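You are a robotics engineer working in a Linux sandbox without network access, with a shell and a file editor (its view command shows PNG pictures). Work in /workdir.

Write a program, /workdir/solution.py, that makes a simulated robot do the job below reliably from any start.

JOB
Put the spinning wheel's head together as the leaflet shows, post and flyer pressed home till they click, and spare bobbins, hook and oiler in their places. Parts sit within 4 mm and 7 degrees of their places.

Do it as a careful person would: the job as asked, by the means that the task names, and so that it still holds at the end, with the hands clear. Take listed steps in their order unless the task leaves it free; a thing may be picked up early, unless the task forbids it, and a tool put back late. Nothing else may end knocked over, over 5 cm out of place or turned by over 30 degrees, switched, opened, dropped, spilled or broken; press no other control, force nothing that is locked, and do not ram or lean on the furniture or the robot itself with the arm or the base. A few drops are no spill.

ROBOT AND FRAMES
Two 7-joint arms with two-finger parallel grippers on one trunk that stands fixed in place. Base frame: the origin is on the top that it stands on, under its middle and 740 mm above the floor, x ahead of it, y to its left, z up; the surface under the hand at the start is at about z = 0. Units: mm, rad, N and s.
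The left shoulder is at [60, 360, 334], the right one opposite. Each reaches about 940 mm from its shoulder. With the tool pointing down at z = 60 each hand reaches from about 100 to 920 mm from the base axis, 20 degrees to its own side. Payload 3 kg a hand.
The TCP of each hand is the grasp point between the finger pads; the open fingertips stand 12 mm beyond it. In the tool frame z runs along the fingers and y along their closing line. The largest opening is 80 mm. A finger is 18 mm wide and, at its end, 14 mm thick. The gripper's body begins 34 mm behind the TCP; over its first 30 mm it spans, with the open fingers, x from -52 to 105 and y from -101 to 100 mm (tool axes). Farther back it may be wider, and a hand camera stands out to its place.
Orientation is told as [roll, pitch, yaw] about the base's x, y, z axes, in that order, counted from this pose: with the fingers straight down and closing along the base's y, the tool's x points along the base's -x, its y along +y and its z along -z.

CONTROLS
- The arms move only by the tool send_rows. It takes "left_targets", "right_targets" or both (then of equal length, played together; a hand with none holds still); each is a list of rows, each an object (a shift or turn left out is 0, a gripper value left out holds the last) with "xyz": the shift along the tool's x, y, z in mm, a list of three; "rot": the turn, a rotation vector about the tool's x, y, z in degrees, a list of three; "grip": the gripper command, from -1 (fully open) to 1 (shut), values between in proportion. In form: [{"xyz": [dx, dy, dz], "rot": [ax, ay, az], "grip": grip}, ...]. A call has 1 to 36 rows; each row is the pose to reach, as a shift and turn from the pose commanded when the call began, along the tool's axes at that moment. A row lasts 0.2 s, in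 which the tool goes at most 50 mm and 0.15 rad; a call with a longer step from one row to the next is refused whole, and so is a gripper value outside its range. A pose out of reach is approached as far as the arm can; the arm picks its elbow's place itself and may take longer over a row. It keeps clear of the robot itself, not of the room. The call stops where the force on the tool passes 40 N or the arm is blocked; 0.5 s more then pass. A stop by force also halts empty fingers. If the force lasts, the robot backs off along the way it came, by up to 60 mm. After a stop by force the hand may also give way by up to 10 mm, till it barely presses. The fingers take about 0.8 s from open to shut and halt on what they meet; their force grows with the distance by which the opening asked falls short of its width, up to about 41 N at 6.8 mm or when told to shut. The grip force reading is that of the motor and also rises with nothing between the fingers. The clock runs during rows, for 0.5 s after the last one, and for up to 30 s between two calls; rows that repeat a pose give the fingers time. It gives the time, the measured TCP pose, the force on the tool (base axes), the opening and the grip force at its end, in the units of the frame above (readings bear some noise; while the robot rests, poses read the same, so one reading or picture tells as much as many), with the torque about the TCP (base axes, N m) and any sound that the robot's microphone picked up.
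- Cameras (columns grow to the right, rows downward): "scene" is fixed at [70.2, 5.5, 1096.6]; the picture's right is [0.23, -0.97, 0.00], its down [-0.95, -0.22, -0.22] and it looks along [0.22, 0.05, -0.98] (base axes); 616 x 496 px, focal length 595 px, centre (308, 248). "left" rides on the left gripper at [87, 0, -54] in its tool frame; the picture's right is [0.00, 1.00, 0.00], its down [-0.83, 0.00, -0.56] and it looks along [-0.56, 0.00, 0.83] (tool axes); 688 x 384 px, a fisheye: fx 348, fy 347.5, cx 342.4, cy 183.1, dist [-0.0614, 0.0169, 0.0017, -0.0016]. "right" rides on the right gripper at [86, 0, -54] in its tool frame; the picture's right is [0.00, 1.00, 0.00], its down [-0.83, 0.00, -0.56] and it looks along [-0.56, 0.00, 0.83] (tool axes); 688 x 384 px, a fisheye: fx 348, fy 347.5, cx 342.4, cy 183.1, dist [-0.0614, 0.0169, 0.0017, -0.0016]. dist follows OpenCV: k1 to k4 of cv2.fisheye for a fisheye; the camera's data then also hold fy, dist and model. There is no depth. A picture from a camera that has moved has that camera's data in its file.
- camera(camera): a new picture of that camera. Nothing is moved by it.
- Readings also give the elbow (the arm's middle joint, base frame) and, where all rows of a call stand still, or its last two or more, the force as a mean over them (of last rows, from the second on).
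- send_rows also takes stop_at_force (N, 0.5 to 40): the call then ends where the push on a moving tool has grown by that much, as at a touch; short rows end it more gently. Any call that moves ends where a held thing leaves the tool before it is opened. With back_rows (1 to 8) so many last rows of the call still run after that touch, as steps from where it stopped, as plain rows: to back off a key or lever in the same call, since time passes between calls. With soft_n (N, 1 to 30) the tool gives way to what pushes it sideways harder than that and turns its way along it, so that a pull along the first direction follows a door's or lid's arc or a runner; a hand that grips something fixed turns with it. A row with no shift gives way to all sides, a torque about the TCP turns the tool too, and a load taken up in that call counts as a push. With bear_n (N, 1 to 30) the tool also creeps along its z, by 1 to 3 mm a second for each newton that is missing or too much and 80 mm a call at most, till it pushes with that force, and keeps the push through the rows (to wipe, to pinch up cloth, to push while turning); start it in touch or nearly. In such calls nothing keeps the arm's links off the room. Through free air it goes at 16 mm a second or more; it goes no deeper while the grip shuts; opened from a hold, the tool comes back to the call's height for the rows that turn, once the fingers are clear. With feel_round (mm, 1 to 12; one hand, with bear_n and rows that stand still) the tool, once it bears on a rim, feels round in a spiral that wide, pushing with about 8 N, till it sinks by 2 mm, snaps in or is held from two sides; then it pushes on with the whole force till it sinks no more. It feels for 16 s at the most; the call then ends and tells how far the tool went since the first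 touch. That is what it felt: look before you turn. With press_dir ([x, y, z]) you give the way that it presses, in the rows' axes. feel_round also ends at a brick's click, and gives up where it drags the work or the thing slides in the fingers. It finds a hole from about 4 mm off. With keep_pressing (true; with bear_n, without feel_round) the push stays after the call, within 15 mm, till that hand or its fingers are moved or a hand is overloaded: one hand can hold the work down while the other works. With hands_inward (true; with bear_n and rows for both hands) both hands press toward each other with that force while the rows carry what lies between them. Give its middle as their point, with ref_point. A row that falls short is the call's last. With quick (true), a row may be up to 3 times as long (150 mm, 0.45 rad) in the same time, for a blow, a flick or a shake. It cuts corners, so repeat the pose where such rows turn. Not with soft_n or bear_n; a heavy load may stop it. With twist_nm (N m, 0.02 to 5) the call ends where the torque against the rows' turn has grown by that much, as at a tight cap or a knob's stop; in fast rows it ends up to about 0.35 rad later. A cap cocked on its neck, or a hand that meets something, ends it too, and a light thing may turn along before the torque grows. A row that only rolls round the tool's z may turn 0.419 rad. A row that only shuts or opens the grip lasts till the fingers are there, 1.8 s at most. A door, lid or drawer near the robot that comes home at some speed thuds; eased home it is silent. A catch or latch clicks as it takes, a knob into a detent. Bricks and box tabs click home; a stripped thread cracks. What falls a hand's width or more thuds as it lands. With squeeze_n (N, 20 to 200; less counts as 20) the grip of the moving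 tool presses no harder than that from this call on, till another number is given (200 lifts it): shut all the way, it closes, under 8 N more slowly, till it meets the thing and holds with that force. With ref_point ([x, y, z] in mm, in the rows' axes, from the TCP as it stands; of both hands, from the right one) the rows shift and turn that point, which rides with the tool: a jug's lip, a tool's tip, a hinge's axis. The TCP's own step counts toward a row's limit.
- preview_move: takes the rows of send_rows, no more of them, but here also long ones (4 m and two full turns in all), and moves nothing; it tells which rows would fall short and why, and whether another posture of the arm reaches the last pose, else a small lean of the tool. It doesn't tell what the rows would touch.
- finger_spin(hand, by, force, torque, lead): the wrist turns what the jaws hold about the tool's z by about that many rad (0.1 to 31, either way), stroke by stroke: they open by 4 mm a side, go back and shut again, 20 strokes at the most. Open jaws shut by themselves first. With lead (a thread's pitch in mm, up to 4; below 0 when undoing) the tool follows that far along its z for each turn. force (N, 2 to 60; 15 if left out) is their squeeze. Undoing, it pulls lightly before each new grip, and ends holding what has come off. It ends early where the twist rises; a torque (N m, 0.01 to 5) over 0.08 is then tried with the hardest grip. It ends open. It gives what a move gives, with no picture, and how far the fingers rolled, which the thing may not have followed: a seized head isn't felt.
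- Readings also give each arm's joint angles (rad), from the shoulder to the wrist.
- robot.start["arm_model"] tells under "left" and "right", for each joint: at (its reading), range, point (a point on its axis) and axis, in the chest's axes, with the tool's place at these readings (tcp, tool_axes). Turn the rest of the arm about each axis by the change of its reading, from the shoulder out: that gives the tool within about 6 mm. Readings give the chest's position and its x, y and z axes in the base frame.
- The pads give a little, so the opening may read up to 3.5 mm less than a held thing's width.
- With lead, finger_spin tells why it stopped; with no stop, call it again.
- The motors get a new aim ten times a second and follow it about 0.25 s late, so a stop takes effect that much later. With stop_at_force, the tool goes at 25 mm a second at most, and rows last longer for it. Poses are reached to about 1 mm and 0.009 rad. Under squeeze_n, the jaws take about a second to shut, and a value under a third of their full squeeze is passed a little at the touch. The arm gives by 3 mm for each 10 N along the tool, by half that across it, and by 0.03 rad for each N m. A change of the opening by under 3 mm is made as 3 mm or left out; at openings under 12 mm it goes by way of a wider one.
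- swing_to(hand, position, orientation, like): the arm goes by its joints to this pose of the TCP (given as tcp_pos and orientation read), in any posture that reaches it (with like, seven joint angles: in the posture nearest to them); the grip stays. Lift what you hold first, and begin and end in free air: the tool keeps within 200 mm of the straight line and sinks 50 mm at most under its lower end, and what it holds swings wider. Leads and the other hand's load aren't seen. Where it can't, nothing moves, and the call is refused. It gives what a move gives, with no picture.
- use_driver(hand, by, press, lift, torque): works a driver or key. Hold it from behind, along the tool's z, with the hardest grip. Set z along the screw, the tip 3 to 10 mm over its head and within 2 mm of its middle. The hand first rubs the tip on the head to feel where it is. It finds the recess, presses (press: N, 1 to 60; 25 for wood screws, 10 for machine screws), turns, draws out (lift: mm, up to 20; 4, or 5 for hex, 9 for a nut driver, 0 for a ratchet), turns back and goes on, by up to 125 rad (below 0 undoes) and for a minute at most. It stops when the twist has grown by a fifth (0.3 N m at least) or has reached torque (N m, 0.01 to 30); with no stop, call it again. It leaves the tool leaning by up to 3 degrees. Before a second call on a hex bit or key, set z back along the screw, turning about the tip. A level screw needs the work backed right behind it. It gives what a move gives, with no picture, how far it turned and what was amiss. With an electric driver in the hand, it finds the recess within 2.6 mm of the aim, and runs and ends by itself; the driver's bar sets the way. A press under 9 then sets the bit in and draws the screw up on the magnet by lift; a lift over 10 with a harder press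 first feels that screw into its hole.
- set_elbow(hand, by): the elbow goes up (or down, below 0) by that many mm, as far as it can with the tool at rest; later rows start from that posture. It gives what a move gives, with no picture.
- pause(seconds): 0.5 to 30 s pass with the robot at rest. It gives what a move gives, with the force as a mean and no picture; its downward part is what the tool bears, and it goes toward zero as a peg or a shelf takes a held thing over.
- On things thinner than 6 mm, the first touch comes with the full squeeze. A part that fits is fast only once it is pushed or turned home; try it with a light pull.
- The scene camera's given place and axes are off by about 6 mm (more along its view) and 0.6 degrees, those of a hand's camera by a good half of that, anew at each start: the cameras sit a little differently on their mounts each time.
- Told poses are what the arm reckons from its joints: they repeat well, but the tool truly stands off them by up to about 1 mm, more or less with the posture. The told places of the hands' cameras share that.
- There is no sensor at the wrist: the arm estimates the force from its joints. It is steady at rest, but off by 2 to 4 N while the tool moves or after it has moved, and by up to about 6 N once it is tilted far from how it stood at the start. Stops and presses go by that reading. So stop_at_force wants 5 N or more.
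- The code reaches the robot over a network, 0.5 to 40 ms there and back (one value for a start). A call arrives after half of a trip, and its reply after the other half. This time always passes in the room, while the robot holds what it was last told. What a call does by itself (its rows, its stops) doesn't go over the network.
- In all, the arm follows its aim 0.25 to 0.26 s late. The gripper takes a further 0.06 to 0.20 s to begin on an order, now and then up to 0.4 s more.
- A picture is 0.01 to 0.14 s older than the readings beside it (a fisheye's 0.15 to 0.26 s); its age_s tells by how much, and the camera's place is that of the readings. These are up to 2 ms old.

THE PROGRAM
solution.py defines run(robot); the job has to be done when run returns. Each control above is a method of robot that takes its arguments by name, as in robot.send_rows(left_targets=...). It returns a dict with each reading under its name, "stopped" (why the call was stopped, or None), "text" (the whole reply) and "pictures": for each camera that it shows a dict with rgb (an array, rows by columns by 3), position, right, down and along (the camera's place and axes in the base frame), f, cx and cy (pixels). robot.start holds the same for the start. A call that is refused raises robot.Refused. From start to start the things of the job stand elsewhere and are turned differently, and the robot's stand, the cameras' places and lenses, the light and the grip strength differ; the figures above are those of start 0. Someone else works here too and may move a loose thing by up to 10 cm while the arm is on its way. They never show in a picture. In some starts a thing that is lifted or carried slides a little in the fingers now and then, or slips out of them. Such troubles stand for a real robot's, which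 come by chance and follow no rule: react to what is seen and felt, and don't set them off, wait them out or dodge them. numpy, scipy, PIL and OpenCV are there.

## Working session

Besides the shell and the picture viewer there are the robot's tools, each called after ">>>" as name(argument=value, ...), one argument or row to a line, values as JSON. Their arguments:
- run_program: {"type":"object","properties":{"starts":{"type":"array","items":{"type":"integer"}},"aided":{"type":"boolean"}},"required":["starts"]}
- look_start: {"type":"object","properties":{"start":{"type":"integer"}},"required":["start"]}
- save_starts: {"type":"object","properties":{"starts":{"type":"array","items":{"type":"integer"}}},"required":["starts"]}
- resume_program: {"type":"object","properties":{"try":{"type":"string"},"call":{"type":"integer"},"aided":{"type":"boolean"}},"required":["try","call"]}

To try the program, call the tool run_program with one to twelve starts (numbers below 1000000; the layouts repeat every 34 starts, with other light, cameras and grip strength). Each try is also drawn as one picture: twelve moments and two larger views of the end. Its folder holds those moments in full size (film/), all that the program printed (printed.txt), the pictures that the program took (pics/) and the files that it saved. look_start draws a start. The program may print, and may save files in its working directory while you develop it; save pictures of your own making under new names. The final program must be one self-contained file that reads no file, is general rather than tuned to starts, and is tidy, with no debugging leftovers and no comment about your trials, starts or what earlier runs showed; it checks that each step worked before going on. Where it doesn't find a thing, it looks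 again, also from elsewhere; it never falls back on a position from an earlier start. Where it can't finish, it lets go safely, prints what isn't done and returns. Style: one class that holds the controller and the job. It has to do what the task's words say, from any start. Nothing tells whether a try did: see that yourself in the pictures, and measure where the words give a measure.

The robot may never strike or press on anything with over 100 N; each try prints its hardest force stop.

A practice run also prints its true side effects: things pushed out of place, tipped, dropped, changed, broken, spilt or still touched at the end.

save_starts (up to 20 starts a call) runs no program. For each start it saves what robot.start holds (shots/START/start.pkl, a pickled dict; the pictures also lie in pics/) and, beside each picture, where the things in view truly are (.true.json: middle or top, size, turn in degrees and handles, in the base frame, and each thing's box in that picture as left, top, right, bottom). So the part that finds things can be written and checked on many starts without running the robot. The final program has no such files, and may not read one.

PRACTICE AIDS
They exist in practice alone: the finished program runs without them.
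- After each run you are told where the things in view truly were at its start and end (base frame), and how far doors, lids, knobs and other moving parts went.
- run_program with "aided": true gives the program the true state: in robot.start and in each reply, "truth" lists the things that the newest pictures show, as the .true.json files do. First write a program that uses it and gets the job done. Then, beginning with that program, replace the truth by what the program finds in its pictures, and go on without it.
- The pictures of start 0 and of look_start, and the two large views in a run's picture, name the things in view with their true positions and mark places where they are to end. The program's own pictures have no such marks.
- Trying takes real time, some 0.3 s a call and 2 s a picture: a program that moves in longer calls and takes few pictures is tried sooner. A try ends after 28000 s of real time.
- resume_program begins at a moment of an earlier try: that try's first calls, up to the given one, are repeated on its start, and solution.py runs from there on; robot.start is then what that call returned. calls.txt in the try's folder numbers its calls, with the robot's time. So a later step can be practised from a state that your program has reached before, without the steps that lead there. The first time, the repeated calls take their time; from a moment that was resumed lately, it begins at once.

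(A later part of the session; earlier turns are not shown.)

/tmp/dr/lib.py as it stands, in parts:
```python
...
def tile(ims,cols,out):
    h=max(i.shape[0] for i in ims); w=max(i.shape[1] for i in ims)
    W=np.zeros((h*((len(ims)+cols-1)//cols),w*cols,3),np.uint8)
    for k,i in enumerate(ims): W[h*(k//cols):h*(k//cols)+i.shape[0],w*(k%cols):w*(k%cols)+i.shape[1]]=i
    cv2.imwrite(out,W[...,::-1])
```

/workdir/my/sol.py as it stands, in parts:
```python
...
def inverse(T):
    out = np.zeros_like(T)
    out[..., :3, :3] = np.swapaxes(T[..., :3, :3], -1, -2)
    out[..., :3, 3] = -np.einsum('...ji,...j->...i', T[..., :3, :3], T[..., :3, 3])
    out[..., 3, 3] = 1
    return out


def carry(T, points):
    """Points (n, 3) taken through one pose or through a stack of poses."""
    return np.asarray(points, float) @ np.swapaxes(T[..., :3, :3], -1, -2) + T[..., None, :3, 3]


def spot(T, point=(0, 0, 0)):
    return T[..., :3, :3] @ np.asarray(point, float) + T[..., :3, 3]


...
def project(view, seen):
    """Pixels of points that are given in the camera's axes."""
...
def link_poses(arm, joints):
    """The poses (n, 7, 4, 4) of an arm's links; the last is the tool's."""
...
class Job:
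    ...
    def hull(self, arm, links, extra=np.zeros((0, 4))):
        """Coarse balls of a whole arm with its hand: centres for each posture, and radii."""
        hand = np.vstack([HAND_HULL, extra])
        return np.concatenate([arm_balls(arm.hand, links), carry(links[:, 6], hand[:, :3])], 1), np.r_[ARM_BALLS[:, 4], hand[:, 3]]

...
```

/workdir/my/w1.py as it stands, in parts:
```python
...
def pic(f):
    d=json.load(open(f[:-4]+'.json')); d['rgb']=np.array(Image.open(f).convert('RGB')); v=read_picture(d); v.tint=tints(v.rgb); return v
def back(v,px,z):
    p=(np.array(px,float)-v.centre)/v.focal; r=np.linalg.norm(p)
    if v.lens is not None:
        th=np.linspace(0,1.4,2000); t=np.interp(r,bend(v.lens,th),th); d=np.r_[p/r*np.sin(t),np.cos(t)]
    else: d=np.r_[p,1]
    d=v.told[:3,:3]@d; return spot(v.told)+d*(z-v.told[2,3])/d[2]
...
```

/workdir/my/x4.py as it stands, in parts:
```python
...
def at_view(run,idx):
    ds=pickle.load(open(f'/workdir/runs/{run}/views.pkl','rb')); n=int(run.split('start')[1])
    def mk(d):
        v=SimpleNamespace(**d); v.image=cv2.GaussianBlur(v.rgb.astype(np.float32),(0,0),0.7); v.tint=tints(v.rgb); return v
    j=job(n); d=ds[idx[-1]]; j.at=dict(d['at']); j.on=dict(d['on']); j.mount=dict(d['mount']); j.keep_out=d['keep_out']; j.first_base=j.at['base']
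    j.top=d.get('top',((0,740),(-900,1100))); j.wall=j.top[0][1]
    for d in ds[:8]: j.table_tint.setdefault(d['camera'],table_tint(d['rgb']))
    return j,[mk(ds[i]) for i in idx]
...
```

View /workdir/my/v.png

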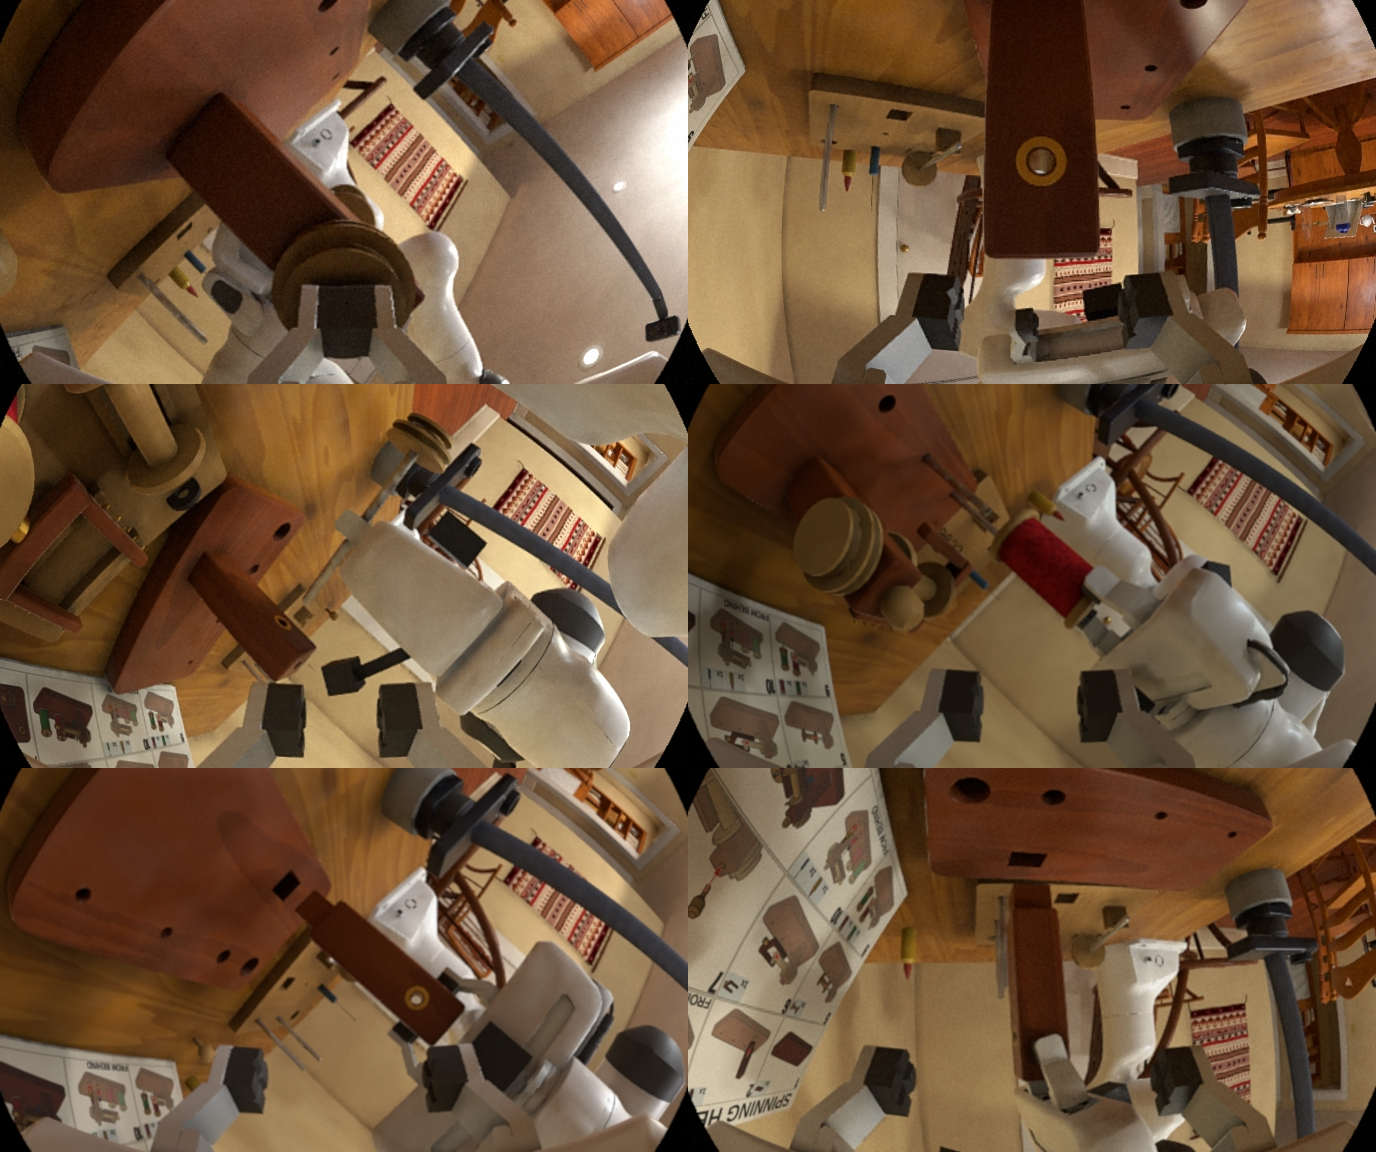

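```bash
cd /workdir/my; cat > y3.py <<'Q'
from w1 import *
v=pic('../runs/033_start149/pics/003_left.png')
print('feet',back(v,(235,306),-740),back(v,(360,311),-740),'table leg',back(v,(412,274),-740))
v=pic('../runs/033_start149/pics/011_left.png')
print('feet',back(v,(1060-688,56),-740),back(v,(1178-688,64),-740),back(v,(1280-688,8),-740))
ims=[]
for f in ['../runs/033_start149/pics/120_right.png','../runs/033_start158/pics/494_right.png','../runs/028_start107/pics/139_right.png']:
    v=pic(f); im=cv2.resize(v.rgb,None,fx=2,fy=2)
    for y in (800,):
      for x in (100,0,-100,-200,-400,-600):
        for z in (0,200,400,600,800,1000):
            p=project(v,carry(inverse(v.told),[(x,y,z)]))[0]*2
            cv2.circle(im,tuple(p.astype(int)),3,(0,255,255),-1); cv2.putText(im,'%d,%d'%(x/100,z/100),tuple(p.astype(int)),0,.4,(0,255,0),1)
    ims.append(im[:,600:])
tile(ims,2,'v.png')
Q
python3 y3.py; grep " table " ../runs/033_start158/log.txt ../runs/028_start107/log.txt
```

```text
feet [-140.86  1104.116 -740.   ] [-142.038  630.111 -740.   ] table leg [  -1.174  442.175 -740.   ]
feet [-138.937  627.635 -740.   ] [-141.966 1101.95  -740.   ] [-570.459 1797.813 -740.   ]
../runs/033_start158/log.txt:   29 #17 v7  table ((0, np.float32(740.0)), (np.float32(-1000.0), np.float32(460.0))) 7
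../runs/033_start158/log.txt:   86 #32 v13  table ((0, np.float32(740.0)), (np.float32(-1000.0), np.float32(460.0))) 7
```

View /workdir/my/v.png

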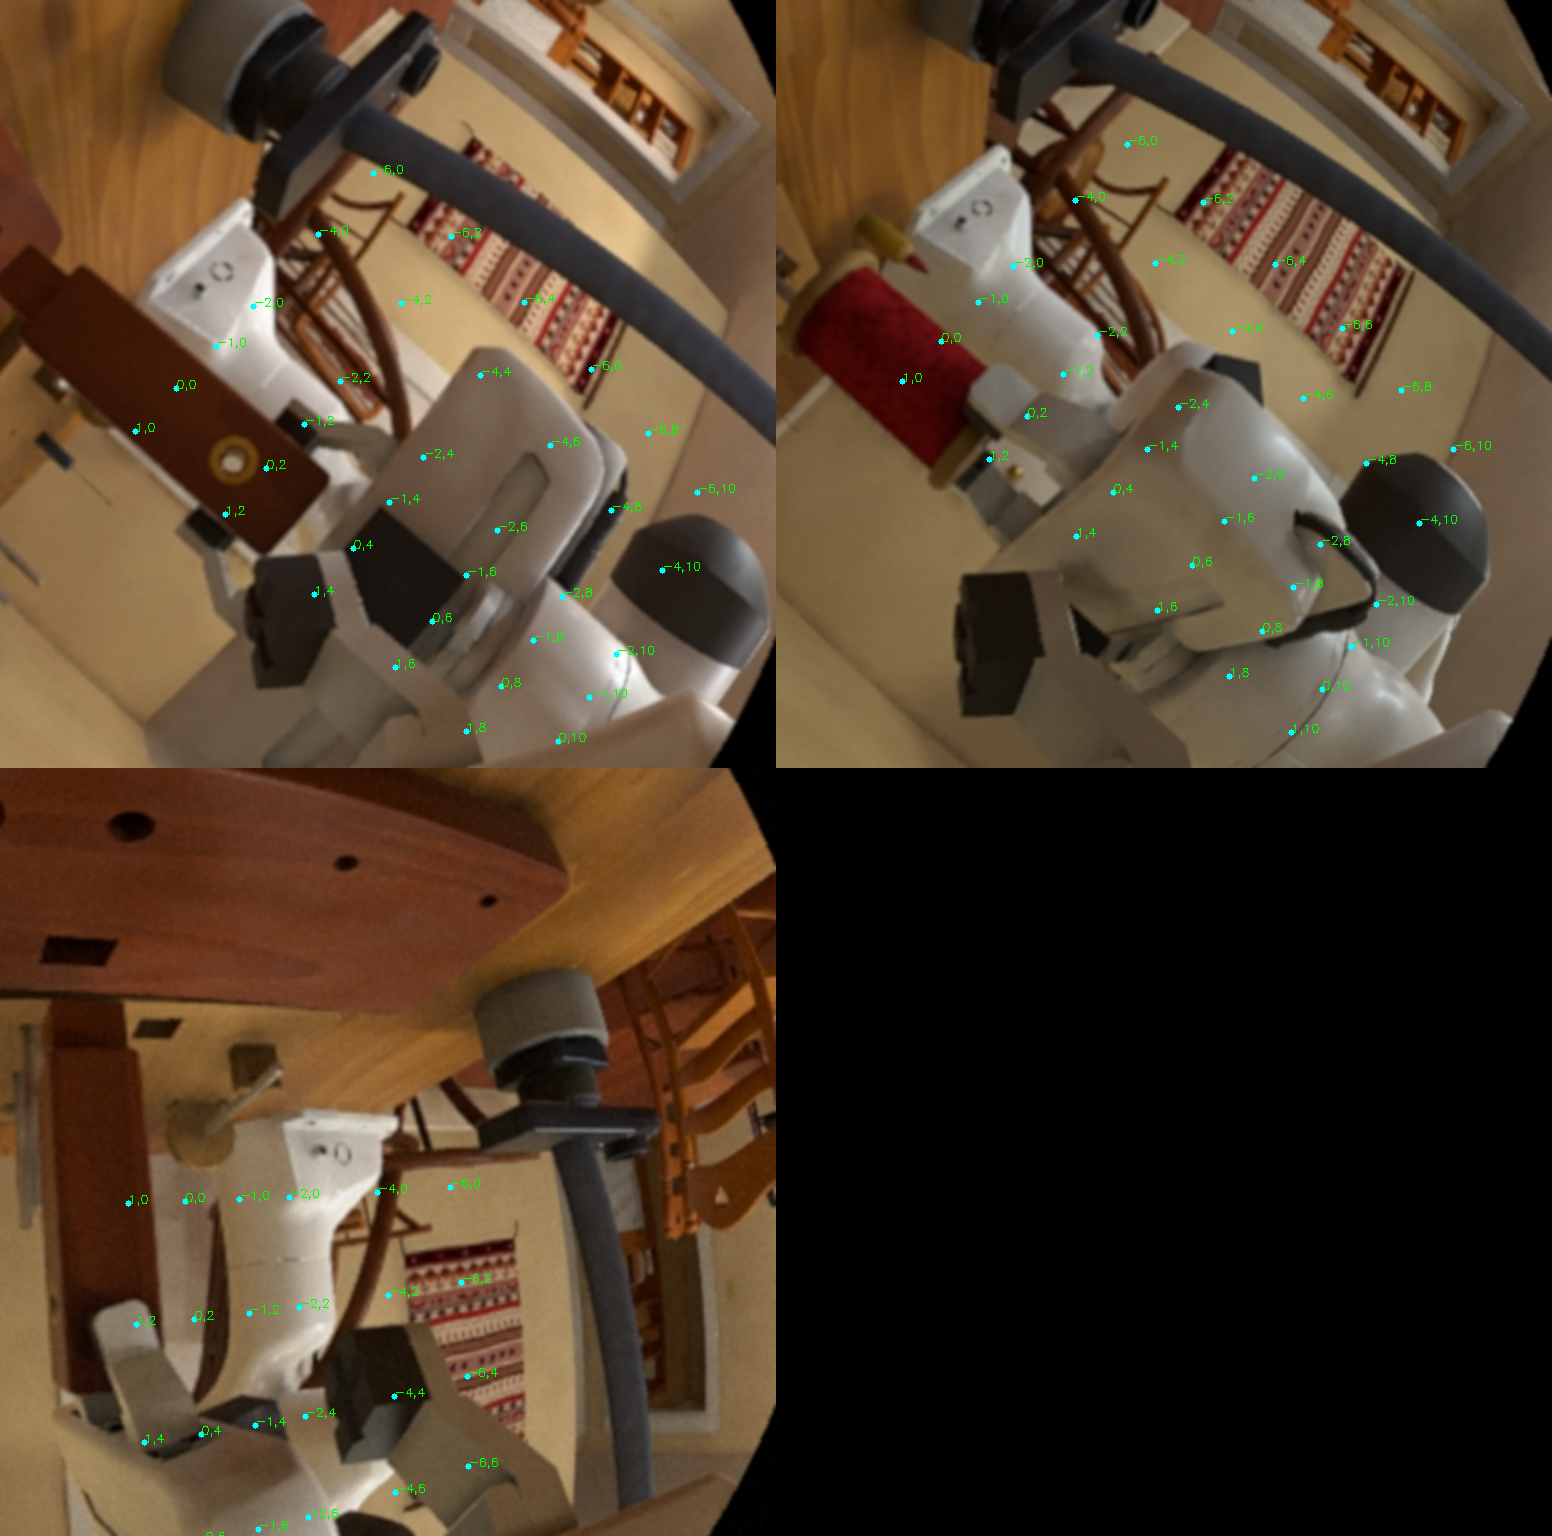

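```bash
cd /workdir/my; cat > y4.py <<'Q'
from x4 import *
j,vs=at_view('033_start149',[45])
arm=j.arms['left']
for q in (RESTING,):
    L=link_poses(arm,q); c,r=j.hull(arm,L)
    print(spot(L[0,6]).round(),L[0,6,:3,2].round(2),spot(L[0,5]).round(),spot(L[0,3]).round())
    print(np.c_[c[0],r].round()[9:])
Q
python3 y4.py; cat dry.py; cat fake.py
```

```text
[139. 852. 387.] [-0.06 -0.06 -1.  ] [105. 790. 600.] [-65. 437. 626.]
[[ -39.  360.  515.   60.]
 [ -48.  375.  567.   56.]
 [ -20.  416.  650.   56.]
 [ -49.  429.  634.   56.]
 [ -82.  444.  617.   56.]
 [-110.  457.  601.   56.]
 [ -81.  494.  644.   56.]
 [ -53.  530.  679.   58.]
 [ -33.  563.  669.   58.]
 [  -8.  604.  657.   58.]
 [  53.  617.  645.   48.]
 [ 105.  636.  633.   34.]
 [ 130.  667.  622.   36.]
 [ 150.  700.  612.   40.]
 [ 169.  751.  599.   54.]
 [ 143.  766.  599.   54.]
 [ 105.  790.  600.   52.]
 [ 129.  829.  607.   52.]
 [ 153.  867.  628.   48.]
 [ 150.  864.  583.   48.]
 [ 148.  862.  546.   47.]
 [ 147.  860.  521.   47.]
 [ 119.  927.  510.   24.]
 [ 142.  933.  508.   24.]
 [ 136.  907.  514.   34.]
 [ 160.  795.  511.   24.]
 [ 158.  790.  460.   42.]
 [ 148.  834.  458.   42.]
 [ 138.  879.  456.   42.]
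 [ 128.  923.  453.   42.]
 [ 148.  814.  397.   24.]
 [ 139.  853.  395.   24.]
 [ 130.  892.  393.   24.]
 [  51.  836.  458.   24.]
 [ 177.  864.  446.   26.]]
"""dry run of the planning and the steps on the kinematic fake: dry.py n,n [v]"""
from log import *
from fake import Fake
import f1 as F
class Dry(Log):
    def __init__(s,n):
        f=Fake(n); s.n=n; super().__init__(f); f.job=s
    def say(s,*a):
        if V or a[0]=='>>>': print('%4.0f'%time.process_time(),len(s.robot.r.log),*a,flush=True)
    def snap(s,camera):
        s.robot.r.log.append(('snap',)); return SimpleNamespace(camera=camera,told=s.arms[camera].tool@CAMERA_MOUNT,tools={h:a.tool for h,a in s.arms.items()})
    def fit(s,items,views,*a,**k):
        for i in items: i.support,i.count,i.evidence=.8,200,.8
    def survey(s):
        w=F.world(s.n); s.at,s.keep_out,s.top=w.at,w.keep_out,w.top; s.wall=690 if s.n==13 else 730; s.on={p:(b,T) for b,seats in SEATS.items() for p,T in seats.items()}
    def locate(s,name,views=()): s.at[name]=shift(300,560,18)
    def skip_to(s,name):
        s.survey(); s.first_base=s.at['base']
        for a in s.arms.values(): s.robot.r.put(a.hand,RESTING)
        s.note(s.robot.r.r)
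        for n in list(PARTS)[:list(PARTS).index(name)]: s.on[n]='base',PLACES[n]
        s.move('base',s.at['base'])
    def take(s,arm,name,hold): s.w=hold.width-.5; super().take(arm,name,hold)
    def jaws(s,arm,width,**k): super().jaws(arm,s.w if 'squeeze_n' in k else width)
    def drag(s,name,handle,holds,pose): s.w=holds[0].width-.5; super().drag(name,handle,holds,pose)
    def press_home(s,*a): pass
    def gauge_spindle(s): s.spindle_in_doubt=False; s.say('>>>','gauge')
    def take_aim(s,arm): s.watch(arm); s.say('aim',s.other(arm).watching); return True
    def save(s): pass
if __name__=='__main__':
    V=len(sys.argv)>2
    for n in map(int,sys.argv[1].split(',')):
        t=time.process_time(); print('==',n); j=Dry(n); j.work(); L=[l[0] for l in j.robot.r.log]
        print('   ',n,{k:L.count(k) for k in set(L)},'cpu %.0f'%(time.process_time()-t),flush=True)
"""kinematic fake robot for offline planning tests"""
from devjob import *
import pickle
class Fake:
    class Refused(Exception): pass
    def __init__(s,n):
        s.start=pickle.load(open(f'/workdir/shots/{n}/start.pkl','rb')); s.r=dict(s.start); s.job=None; s.log=[]
    def put(s,hand,q):
        arm=s.job.arms[hand]; T=link_poses(arm,q)[0,6]
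        s.r=dict(s.r); s.r[hand+'_tcp_pos']=spot(T); s.r[hand+'_orientation']=Rotation.from_matrix(T[:3,:3]@POINTING_DOWN).as_euler('xyz'); s.r[hand+'_joint angles']=np.array(q); s.r['stopped']=None
    def swing_to(s,hand,position,orientation,like):
        s.put(hand,like); s.log.append(('swing',hand)); return s.r
    def send_rows(s,**k):
        s.log.append(('rows',))
        for hand in HANDS:
            rows=k.get(hand+'_targets')
            if rows:
                arm=s.job.arms[hand]; T0=link_poses(arm,arm.joints)[0,6]
                way=follow(arm,arm.joints,[T0@twist(np.r_[r.get('xyz',[0,0,0]),np.radians(r.get('rot',[0,0,0]))]) for r in rows])
                s.put(hand,way[-1])
                if 'grip' in rows[-1]: s.r[hand+'_gripper_width']=40*(1-rows[-1]['grip'])
        return s.r
```

```bash
cd /workdir; grep -v -E "refit|  fit |in_place|SEE_TO| PUT|took|REFUSED|refused| find " runs/033_start148/log.txt | cut -c1-200 | sed -n 1,90p
```

```text
   33 #18 v7  table ((0, np.float32(740.0)), (np.float32(-1000.0), np.float32(850.0))) 9
  103 #38 v13  table ((0, np.float32(740.0)), (np.float32(-1000.0), np.float32(880.0))) 9
  103 #38 v13  LOCATE post
  125 #42 v14  LOCATE knob
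  135 #45 v15  LOCATE oiler
  144 #47 v16   TAKE post left hold 19 False (5.8 0.0 63.6) (-1.0 0.0 -0.3) 40 0.0
  164 #58 v17    OBSERVE
  172 #64 v19    aim post True W grip (-0.8 1.2 0.2 0.3 -0.0 -0.3) sup 0.59 n 1047 base 0 (-0.6 -1.6 0.0) sup 0.84 n 284 err(0.2 -0.7 -0.9) tilt 0 err(-1.0 -0.7 0.0) tilt 0 dyaw 0.0
  180 #66 v19       ! stopped in row 5 (left hand): the force on the tool changed by as much as was asked; the commanded pose now lies on the row's line, as far along as th  F (3.0 -2.2 8.7) (1.9 0.6 
  181 #67 v19    enter 1 False F (1.0 -1.1 3.0)
  181 #69 v21    aim post True W grip (0.3 -0.2 0.4 -0.1 -0.7 0.2) sup 0.61 n 1033 base 0 (0.9 -0.2 0.1) sup 0.81 n 210 err(-0.1 -0.6 -0.4) tilt 0 err(-0.0 -0.8 0.1) tilt 0 dyaw 0.1
  188 #71 v21    enter 1 True F (0.6 -1.4 3.2)
  190 #72 v21       ! stopped in row 6 (left hand): the force on the tool changed by as much as was asked; the commanded pose now lies on the row's line, as far along as th  F (1.2 -0.9 4.7) (1.9 0.4 
  190 #72 v21    PRESS_HOME left (0.0 0.0 -1.0)
  193 #76 v21        ! None snap F (-1.9 2.2 17.1) (2.1 0.4 1.7)
  194 #77 v21    let go post F (1.1 -2.4 -5.6) w 39.8 rel (0.3 0.5 -2.1)
  197 #80 v22   TAKE spindle left hold 9 False (0.0 0.0 45.0) (1.0 0.0 0.0) 8 64
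  235 #102 v23    OBSERVE
  243 #107 v25    aim spindle True W grip (0.1 1.2 0.4 -0.0 -0.1 0.1) sup 0.58 n 1911 base 0 (-0.0 0.3 -0.2) sup 0.56 n 365 err(0.5 -0.5 -1.1) tilt 90 err(0.1 0.6 -0.5) tilt 0 dyaw -0.1
  254 #111 v27    enter 1 True F (0.9 2.0 -0.4)
  258 #112 v27    let go spindle F (-0.4 5.9 -3.5) w 7.0 rel (-0.2 0.6 -66.0)
  276 #124 v30   LOCATE base
  294 #130 v33   LOCATE spindle
  294 #130 v33   >>> Setback with the spindle: 'float' object cannot be interpreted as an integer.
  294 #130 v33   BACK_SPINDLE
  314 #138 v33       ! stopped in row 1 (left hand): the force on the tool changed by as much as was asked; the commanded pose now lies on the row's line, as far along as th  F (1.5 1.0 5.5) (1.8 0.5 
  314 #138 v33   >>> Setback with the spindle: the fingers met something on their way to the whorl.
  315 #139 v33      ! stopped in row 2 (left hand): the force on the tool passed its limit at 40 N (the readings are from after the stop); the commanded pose is now the mea  F (1.6 2.5 8.8) (1.6 0.6 2
  315 #139 v33   GAUGE_SPINDLE
  339 #148 v35    spindle out 101.3 err(2.0 -8.8 1.9) tilt 89
  339 #148 v35   BACK_SPINDLE
  362 #155 v35    spindle out 0.0 err(22.2 -108.0 1.9) tilt 89
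  364 #156 v35   MAKE_WAY washer
  364 #156 v35    DETOUR washer
  364 #156 v35    DETOUR washer
  364 #156 v35    TAKE washer right hold 5 False (18.5 0.0 0.0) (-1.0 -0.0 -0.0) 5 35
  388 #162 v36    LOCATE bobbin board
  414 #169 v39   >>> Setback with the washer: the washer had moved.
  414 #169 v39   MAKE_WAY washer
  414 #169 v39    DETOUR washer
  414 #169 v39    DETOUR washer
  414 #169 v39    TAKE washer right hold 4 False (18.5 0.0 0.0) (-1.0 -0.0 -0.0) 5 35
  442 #176 v40    SET_DOWN right (620.0 -200.0 21.0)
  451 #180 v40     let go washer F (1.0 -0.3 3.2) w 4.8 rel (106.3 286.5 507.5)
  454 #183 v41   TAKE washer right hold 2 False (9.7 0.0 6.6) (-1.0 0.0 -0.3) 28 5
  474 #193 v42    OBSERVE
  491 #197 v44    aim washer True W grip (0.7 -0.9 -0.5 0.2 0.1 0.1) sup 0.63 n 336 base 0 (1.2 0.9 -0.1) sup 0.55 n 268 err(0.8 0.9 -0.2) tilt 90 err(-0.0 2.2 -0.2) tilt 0 dyaw -0.5
  491 #197 v44    BACK_SPINDLE
  507 #202 v44     spindle out 0.0 err(0.4 -0.1 -0.2) tilt 89
  507 #204 v46    aim washer True  grip (-0.1 -0.0 0.1 0.0 0.0 0.0) sup 0.70 n 277 base 0 (0.3 -0.1 0.1) sup 0.56 n 231 err(0.9 1.0 -0.3) tilt 91 err(0.3 2.1 -0.1) tilt 0 dyaw -0.5
  513 #208 v48    enter 1 True F (1.9 0.0 1.6)
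  521 #210 v48    let go washer F (2.2 -0.8 0.3) w 26.6 rel (0.5 0.3 4.6)
  523 #213 v49   TAKE empty bobbin right hold 0 False (0.0 0.0 0.0) (-1.0 0.0 -0.0) 20.6 0.0
  556 #228 v50    BACK_SPINDLE
  564 #232 v50     spindle out 0.0 err(0.1 -0.6 0.8) tilt 90
  564 #234 v52    aim empty bobbin True  grip (-1.1 -0.9 -0.7 -0.0 0.3 0.5) sup 0.55 n 540 base 0 (0.7 -0.1 0.3) sup 0.51 n 76 err(0.9 1.9 -0.2) tilt 90 err(0.3 1.7 0.1) tilt 0 dyaw -0.4
  570 #238 v54    enter 1 True F (-0.1 -0.7 1.0)
  578 #240 v54    let go empty bobbin F (0.9 -1.4 0.5) w 18.8 rel (0.5 0.1 0.4)
  580 #243 v55   TAKE flyer right hold 14 False (3.9 -0.7 32.3) (-1.0 0.2 0.2) 16 0.0
  598 #254 v56    BACK_SPINDLE
  607 #259 v56     spindle out 0.0 err(-0.2 0.9 1.1) tilt 91
  607 #261 v58    aim flyer True  grip (-1.8 -1.0 0.0 -0.0 -0.5 0.5) sup 0.68 n 185 base 0 (0.7 -0.8 -0.0) sup 0.54 n 80 err(0.8 2.2 0.2) tilt 90 err(0.2 1.4 0.1) tilt 0 dyaw -0.5
  614 #265 v60    enter 1 True F (2.7 -1.3 0.3)
  615 #266 v60    PRESS_HOME right (-0.2 1.0 0.0) left
  628 #281 v60        ! None snap F (-2.1 21.3 2.0) (5.5 -13.0 2.0)
  633 #284 v60    let go flyer F (2.7 0.7 1.0) w 14.8 rel (0.1 -0.4 5.3)
  635 #287 v61   TAKE knob left hold 5 False (0.0 0.0 17.0) (-0.7 0.0 -0.7) 22 0.0
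  661 #301 v63    aim knob True  grip (0.0 1.2 -1.0 0.2 0.0 0.2) sup 0.66 n 325 base 0 (-0.5 -2.2 0.0) sup 0.73 n 65 err(0.5 0.2 0.2) tilt 1 err(0.6 0.2 -0.0) tilt 0 dyaw 0.6
  666 #303 v63    enter 1 True F (-0.7 -0.3 3.2)
  667 #304 v63       ! stopped in row 4 (left hand): the force on the tool changed by as much as was asked; the commanded pose now lies on the row's line, as far along as th  F (-0.5 -0.5 3.3) (1.1 -0
  667 #304 v63    let go knob F (-0.5 -0.5 3.3) w 21.0 rel (0.0 0.8 0.8)
  670 #307 v64   TAKE inner pin left hold 3 False (0.0 0.0 48.0) (-0.5 0.0 -0.9) 8 0.0
  687 #317 v66    aim inner pin True  grip (-0.3 1.1 -0.3 0.2 0.2 0.1) sup 0.67 n 355 base 0 (0.2 -0.5 0.2) sup 0.83 n 134 err(0.6 0.0 0.3) tilt 1 err(0.4 0.0 0.1) tilt 0 dyaw 0.3
  692 #319 v66    enter 1 True F (-1.4 0.1 1.4)
  693 #320 v66       ! stopped in row 6 (left hand): the force on the tool changed by as much as was asked; the commanded pose now lies on the row's line, as far along as th  F (-1.3 -0.1 2.9) (1.5 -0
  693 #320 v66    let go inner pin F (-1.3 -0.1 2.9) w 7.3 rel (0.6 0.9 -0.0)
  696 #323 v67   TAKE outer pin left hold 1 False (0.0 0.0 48.0) (-0.3 0.0 -1.0) 8 0.0
  714 #333 v69    aim outer pin True  grip (0.2 1.1 0.2 0.2 0.0 0.0) sup 0.74 n 377 base 0 (-1.3 -2.0 -0.0) sup 0.74 n 194 err(1.0 -0.5 -0.4) tilt 0 err(-0.9 -1.5 -0.1) tilt 0 dyaw 0.0
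  718 #335 v69    enter 1 True F (1.0 0.0 1.4)
  720 #336 v69       ! stopped in row 6 (left hand): the force on the tool changed by as much as was asked; the commanded pose now lies on the row's line, as far along as th  F (1.2 0.0 1.8) (1.5 0.3 
  720 #336 v69    let go outer pin F (1.2 0.0 1.8) w 7.3 rel (-0.1 1.2 0.3)
  722 #339 v70   TAKE red bobbin left hold 3 False (1.5 0.0 41.6) (-0.5 0.0 -0.9) 52 0.0
  740 #350 v72    aim red bobbin True  grip (0.4 1.2 -1.2 0.1 -0.2 0.1) sup 0.73 n 642 base 0 (1.0 0.5 0.1) sup 0.76 n 36 err(-0.4 0.6 0.7) tilt 0 err(0.9 0.1 -0.0) tilt 0 dyaw 0.2
  744 #352 v72    enter 1 True F (1.3 0.5 2.1)
  750 #353 v72       ! stopped in row 23 (left hand): the force on the tool changed by as much as was asked; the commanded pose now lies on the row's line, as far along as t  F (1.6 -0.9 3.2) (1.5 0.1
  750 #353 v72    let go red bobbin F (1.6 -0.9 3.2) w 51.0 rel (0.2 0.7 0.8)
  752 #356 v73   TAKE green bobbin left hold 1 False (0.8 0.0 41.9) (-0.3 0.0 -1.0) 52 0.0
  770 #367 v75    aim green bobbin True  grip (-0.6 1.0 -1.3 0.1 0.1 0.0) sup 0.71 n 839 base 0 (-0.1 -0.4 0.1) sup 0.63 n 36 err(-0.0 0.2 -0.1) tilt 0 err(0.1 -0.1 -0.0) tilt 0 dyaw 0.2
  775 #369 v75    enter 1 True F (0.5 1.0 2.4)
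  780 #370 v75       ! stopped in row 24 (left hand): the force on the tool changed by as much as was asked; the commanded pose now lies on the row's line, as far along as t  F (0.1 0.0 3.7) (1.4 -0.3
```

```bash
cd /workdir; grep -E "^ +(25[4-9]|2[6-9][0-9]|3[0-9][0-9]|4[01][0-9]) " runs/033_start148/log.txt | cut -c1-260; cat my/sv.py; cat my/x4.py
```

```text
  254 #111 v27    refit base True (-0.0 -0.7 0.3) sup 0.64 n 1301* (-0.1 -1.6 0.4) sup 0.73 n 1298 err(0.0 1.9 -0.1) tilt 0 dyaw 0.2
  254 #111 v27    enter 1 True F (0.9 2.0 -0.4)
  258 #112 v27    let go spindle F (-0.4 5.9 -3.5) w 7.0 rel (-0.2 0.6 -66.0)
  262 #115 v28   refit base False (0.3 0.1 -0.1) sup 0.08 n 828 (-2.3 1.6 -1.9) sup 0.14 n 844 err(-10.0 42.9 -0.1) tilt 0 dyaw -1.8
  262 #115 v28   in_place spindle False
  270 #121 v29   refit base False (0.9 0.2 0.1) sup 0.16 n 1245 (1.9 -4.2 1.2) sup 0.24 n 1238 err(-10.0 42.9 -0.1) tilt 0 dyaw -1.8
  270 #121 v29   in_place spindle False
  276 #124 v30   refit base False (0.1 0.0 -0.0) sup 0.07 n 810 (0.1 3.4 1.3) sup 0.18 n 816 err(-10.0 42.9 -0.1) tilt 0 dyaw -1.8
  276 #124 v30   in_place spindle False
  276 #124 v30   LOCATE base
  280 #126 v31    find base 1 0.23  (284.6 211.6 -0.0) err(-1.4 2.6 -0.0) tilt 0 dyaw -0.6 0.15 4s
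  287 #128 v32    find base 1 0.33  (285.0 210.5 -0.0) err(-1.0 1.5 -0.0) tilt 0 dyaw -0.5 0.14 2s
  294 #130 v33    find base 2 0.33  (284.8 210.6 -0.0) err(-1.2 1.6 -0.0) tilt 0 dyaw -0.3 0.33 4s
  294 #130 v33   LOCATE spindle
  294 #130 v33   >>> Setback with the spindle: 'float' object cannot be interpreted as an integer.
  294 #130 v33   BACK_SPINDLE
  314 #138 v33       ! stopped in row 1 (left hand): the force on the tool changed by as much as was asked; the commanded pose now lies on the row's line, as far along as th  F (1.5 1.0 5.5) (1.8 0.5 2.0)
  314 #138 v33   >>> Setback with the spindle: the fingers met something on their way to the whorl.
  315 #139 v33      ! stopped in row 2 (left hand): the force on the tool passed its limit at 40 N (the readings are from after the stop); the commanded pose is now the mea  F (1.6 2.5 8.8) (1.6 0.6 2.2)
  315 #139 v33   GAUGE_SPINDLE
  328 #145 v34    refit base True (0.3 -0.2 -0.1) sup 0.65 n 912* (0.3 -0.3 -0.2) sup 0.64 n 912 err(-0.9 1.3 -0.0) tilt 0 dyaw -0.4
  328 #145 v34    fit spindle (-0.1 0.7 0.1 0.2 -0.4 -0.0) sup 0.14 n 841 err(23.0 -108.0 2.5) tilt 89
  328 #145 v34    fit spindle (0.1 0.8 0.3 0.3 -0.0 -0.0) sup 0.11 n 836 err(22.1 -103.4 2.0) tilt 89
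  328 #145 v34    fit spindle (0.2 0.5 1.2 0.4 0.5 0.0) sup 0.12 n 837 err(20.9 -99.4 1.3) tilt 89
  328 #145 v34    fit spindle (0.1 0.1 -0.0 0.4 -0.1 -0.0) sup 0.09 n 845 err(19.3 -93.4 2.0) tilt 89
  328 #145 v34    fit spindle (-0.0 -0.4 1.2 -0.3 0.2 0.0) sup 0.10 n 850 err(18.6 -89.6 1.9) tilt 89
  328 #145 v34    fit spindle (0.0 0.1 -0.1 0.4 0.0 0.0) sup 0.08 n 843 err(17.4 -83.5 1.9) tilt 89
  328 #145 v34    fit spindle (0.0 0.1 -0.1 -0.0 -0.1 0.0) sup 0.10 n 872 err(16.6 -78.6 2.0) tilt 89
  328 #145 v34    fit spindle (0.0 0.2 -1.1 0.0 -0.0 0.0) sup 0.13 n 908 err(15.5 -72.7 2.0) tilt 89
  328 #145 v34    fit spindle (0.0 0.2 0.4 -0.2 -0.0 0.0) sup 0.15 n 895 err(14.8 -69.2 2.0) tilt 89
  328 #145 v34    fit spindle (0.0 0.2 -0.3 0.1 -0.1 0.0) sup 0.12 n 917 err(13.6 -63.7 2.0) tilt 89
  328 #145 v34    fit spindle (0.1 0.1 -0.7 -0.3 0.2 0.0) sup 0.20 n 881 err(12.5 -58.4 1.9) tilt 89
  328 #145 v34    fit spindle (0.1 -0.3 -1.4 -0.6 -0.2 -0.0) sup 0.16 n 865 err(11.0 -52.9 2.0) tilt 89
  328 #145 v34    fit spindle (0.0 0.2 -1.4 0.2 0.6 -0.0) sup 0.17 n 870 err(10.4 -47.9 2.0) tilt 89
  328 #145 v34    fit spindle (0.0 0.2 0.7 0.2 -0.0 0.0) sup 0.13 n 860 err(9.8 -45.1 2.0) tilt 89
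  328 #145 v34    fit spindle (0.0 0.2 -0.0 0.2 -0.1 0.0) sup 0.14 n 858 err(8.7 -39.4 2.0) tilt 89
  328 #145 v34    fit spindle (0.0 0.2 0.3 0.1 -0.0 0.0) sup 0.15 n 857 err(7.8 -34.8 2.0) tilt 89
  328 #145 v34    fit spindle (0.1 -0.3 0.3 -0.4 0.0 -0.0) sup 0.17 n 853 err(6.1 -30.1 1.9) tilt 89
  328 #145 v34    fit spindle (0.0 -0.4 0.1 -0.4 -0.0 -0.0) sup 0.17 n 842 err(5.0 -25.0 2.0) tilt 89
  328 #145 v34    fit spindle (0.1 0.2 0.6 0.1 -0.0 0.0) sup 0.21 n 818 err(4.8 -20.4 1.9) tilt 89
  328 #145 v34    fit spindle (-0.0 0.2 0.7 0.1 0.2 -0.0) sup 0.22 n 814 err(3.9 -15.6 2.2) tilt 89
  328 #145 v34    fit spindle (0.1 0.2 1.2 0.1 -0.4 0.0) sup 0.33 n 789 err(2.9 -11.2 1.7) tilt 89
  328 #145 v34    fit spindle (0.0 0.3 0.8 -0.1 0.2 -0.0) sup 0.32 n 800 err(1.8 -5.9 2.1) tilt 89
  339 #148 v35    refit base True (-0.4 -0.0 -0.1) sup 0.71 n 2022* (-0.5 -0.1 -0.1) sup 0.70 n 2020 err(-1.2 1.3 -0.0) tilt 0 dyaw -0.5
  339 #148 v35    fit spindle (-0.3 -0.5 0.1 -0.3 -0.4 0.0) sup 0.13 n 1557 err(22.0 -108.1 2.7) tilt 89
  339 #148 v35    fit spindle (0.0 -0.5 0.6 0.1 -0.0 -0.0) sup 0.12 n 1547 err(20.6 -103.8 1.9) tilt 89
  339 #148 v35    fit spindle (0.2 0.1 0.2 0.2 0.2 0.0) sup 0.09 n 1553 err(20.2 -98.4 1.6) tilt 89
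  339 #148 v35    fit spindle (0.1 0.0 0.5 0.2 -0.2 0.0) sup 0.09 n 1567 err(19.1 -93.8 2.0) tilt 89
  339 #148 v35    fit spindle (0.2 0.2 -0.0 -0.5 0.1 -0.0) sup 0.09 n 1593 err(18.7 -88.3 1.7) tilt 89
  339 #148 v35    fit spindle (0.0 0.3 0.5 0.7 0.0 -0.0) sup 0.11 n 1613 err(17.1 -84.0 1.9) tilt 89
  339 #148 v35    fit spindle (0.1 0.3 0.1 -0.3 -0.0 0.0) sup 0.11 n 1640 err(16.7 -78.6 1.8) tilt 89
  339 #148 v35    fit spindle (-0.0 0.3 -0.6 0.4 -0.3 -0.0) sup 0.11 n 1697 err(15.2 -73.1 2.1) tilt 89
  339 #148 v35    fit spindle (0.1 0.3 0.3 0.4 -0.2 -0.0) sup 0.14 n 1719 err(14.4 -69.1 1.9) tilt 89
  339 #148 v35    fit spindle (-0.0 0.4 -0.2 0.1 -0.6 0.0) sup 0.14 n 1661 err(13.5 -63.7 2.1) tilt 89
  339 #148 v35    fit spindle (0.0 0.3 -0.3 0.4 -0.0 0.0) sup 0.17 n 1696 err(12.4 -58.6 1.9) tilt 89
  339 #148 v35    fit spindle (0.5 -0.0 -0.7 -0.5 0.1 0.0) sup 0.16 n 1699 err(11.1 -53.4 1.4) tilt 89
  339 #148 v35    fit spindle (0.1 0.4 -0.4 0.0 0.3 -0.0) sup 0.15 n 1712 err(10.5 -48.8 1.9) tilt 89
  339 #148 v35    fit spindle (0.1 0.4 -0.5 0.0 0.4 0.0) sup 0.16 n 1717 err(9.5 -43.7 1.9) tilt 89
  339 #148 v35    fit spindle (0.3 0.3 -0.0 0.2 -0.1 0.0) sup 0.18 n 1714 err(8.5 -39.3 1.6) tilt 89
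  339 #148 v35    fit spindle (0.0 0.4 0.6 0.0 -0.1 0.0) sup 0.17 n 1724 err(7.7 -35.0 1.9) tilt 89
  339 #148 v35    fit spindle (0.2 0.3 0.3 0.2 -0.9 0.0) sup 0.18 n 1722 err(6.6 -29.8 1.5) tilt 89
  339 #148 v35    fit spindle (0.6 -0.0 -0.5 -0.4 -0.4 -0.0) sup 0.18 n 1713 err(4.9 -24.2 1.2) tilt 89
  339 #148 v35    fit spindle (0.3 0.3 -0.9 0.1 -1.1 0.0) sup 0.24 n 1751 err(4.3 -18.8 1.1) tilt 89
  339 #148 v35    fit spindle (0.4 0.1 0.1 0.4 -0.4 -0.0) sup 0.26 n 1767 err(3.5 -14.9 1.3) tilt 89
  339 #148 v35    fit spindle (0.3 -0.1 -1.3 0.2 -0.5 0.0) sup 0.38 n 1685 err(2.0 -8.7 1.3) tilt 89
  339 #148 v35    fit spindle (0.4 0.2 0.1 0.2 -0.7 0.0) sup 0.33 n 1720 err(1.6 -5.2 1.0) tilt 89
  339 #148 v35    spindle out 101.3 err(2.0 -8.8 1.9) tilt 89
  339 #148 v35   BACK_SPINDLE
  362 #155 v35    spindle out 0.0 err(22.2 -108.0 1.9) tilt 89
  364 #156 v35  SEE_TO washer
  364 #156 v35   MAKE_WAY washer
  364 #156 v35    DETOUR washer
  364 #156 v35    DETOUR washer
  364 #156 v35    TAKE washer right hold 5 False (18.5 0.0 0.0) (-1.0 -0.0 -0.0) 5 35
  388 #162 v36    refit bobbin board False (0.6 -0.7 0.1) sup 0.22 n 2592 (1.6 -4.9 0.7) sup 0.26 n 2586 err(-2.6 14.1 0.0) tilt 0 dyaw 0.4
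  388 #162 v36    LOCATE bobbin board
  394 #165 v37     find bobbin board 1 0.25  (265.0 -52.2 -0.0) err(-0.0 1.8 -0.0) tilt 0 dyaw 0.4 0.17 8s
  404 #167 v38     find bobbin board 1 0.40  (264.3 -51.3 -0.0) err(-0.7 2.7 -0.0) tilt 0 dyaw 0.8 0.32 4s
  414 #169 v39     find bobbin board 2 0.40  (264.8 -52.9 0.0) err(-0.2 1.1 0.0) tilt 0 dyaw 0.5 0.38 4s
  414 #169 v39   >>> Setback with the washer: the washer had moved.
  414 #169 v39   MAKE_WAY washer
  414 #169 v39    DETOUR washer
  414 #169 v39    DETOUR washer
  414 #169 v39    TAKE washer right hold 4 False (18.5 0.0 0.0) (-1.0 -0.0 -0.0) 5 35
"""sv.py run idx,idx [cols] : views with model overlays as believed at the time"""
from vt import *
run=sys.argv[1]; vs=load(run); idx=[int(i) for i in sys.argv[2].split(',')] if len(sys.argv)>2 else range(len(vs))
j=job(int(run.split('start')[1])); ims=[]
print([(i,v.camera[0],v.tag,round(v.clock)) for i,v in enumerate(vs)] if len(vs)<30 else len(vs))
for i in [i for i in idx if i<len(vs)]:
    v=vs[i]; j.at=dict(v.at); j.mount=v.mount
    im=np.clip(v.rgb*1.35,0,255).astype(np.uint8).copy()
    if len(sys.argv)<5:
        P=dict(j.at); P.update({l:v.tools[h]@g for h,(w,l,g) in v.holds.items() if l})
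        for n,T in P.items():
            if 'board' in n or n=='leaflet': continue
            l=j.traced(v,j.eye(v),MODELS[n],T,pack(j.bodies(v,[n])),4)
            for p in l.pixels.round().astype(int): im[p[1],p[0]]=(0,255,255)
    im=np.ascontiguousarray(im[::-1,::-1] if v.lens is not None else im); cv2.putText(im,'%d %s'%(i,v.camera),(5,15),0,.5,(255,255,255),1); ims.append(im)
tile(ims,int(sys.argv[3]) if len(sys.argv)>3 else 2,'v.png')
from vt import *
from log import TRUE, MID
def at_view(run,idx):
    ds=pickle.load(open(f'/workdir/runs/{run}/views.pkl','rb')); n=int(run.split('start')[1])
    def mk(d):
        v=SimpleNamespace(**d); v.image=cv2.GaussianBlur(v.rgb.astype(np.float32),(0,0),0.7); v.tint=tints(v.rgb); return v
    j=job(n); d=ds[idx[-1]]; j.at=dict(d['at']); j.on=dict(d['on']); j.mount=dict(d['mount']); j.keep_out=d['keep_out']; j.first_base=j.at['base']
    j.top=d.get('top',((0,740),(-900,1100))); j.wall=j.top[0][1]
    for d in ds[:8]: j.table_tint.setdefault(d['camera'],table_tint(d['rgb']))
    return j,[mk(ds[i]) for i in idx]
def show(name,its,vs):
    c=[t for v in vs for t in v.truth if t['name']==TRUE[name]]
    for i in its[:6]: print('  r%.2f sc%.2f su%.2f c%.2f'%(i.rating,i.score,i.support,i.colour),'^'*int(i.raised),(spot(i.pose,(0,0,MID.get(name,0)))-c[0]['centre']).round(1) if c else '',i.pose[:3,2].round(1))
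if __name__=='__main__':
    j,vs=at_view('028_start120',[99]); T=j.at.pop('oiler'); P=carry(T,fill(MODELS['oiler'].solids,30)[:,:3])
    show('oiler',j.find('oiler',vs,around(P,30),[(T,False)]),vs); print()
    j,vs=at_view('028_start120',list(range(81,99))); j.at.pop('oiler',None); show('oiler',j.find('oiler',vs),vs)
```

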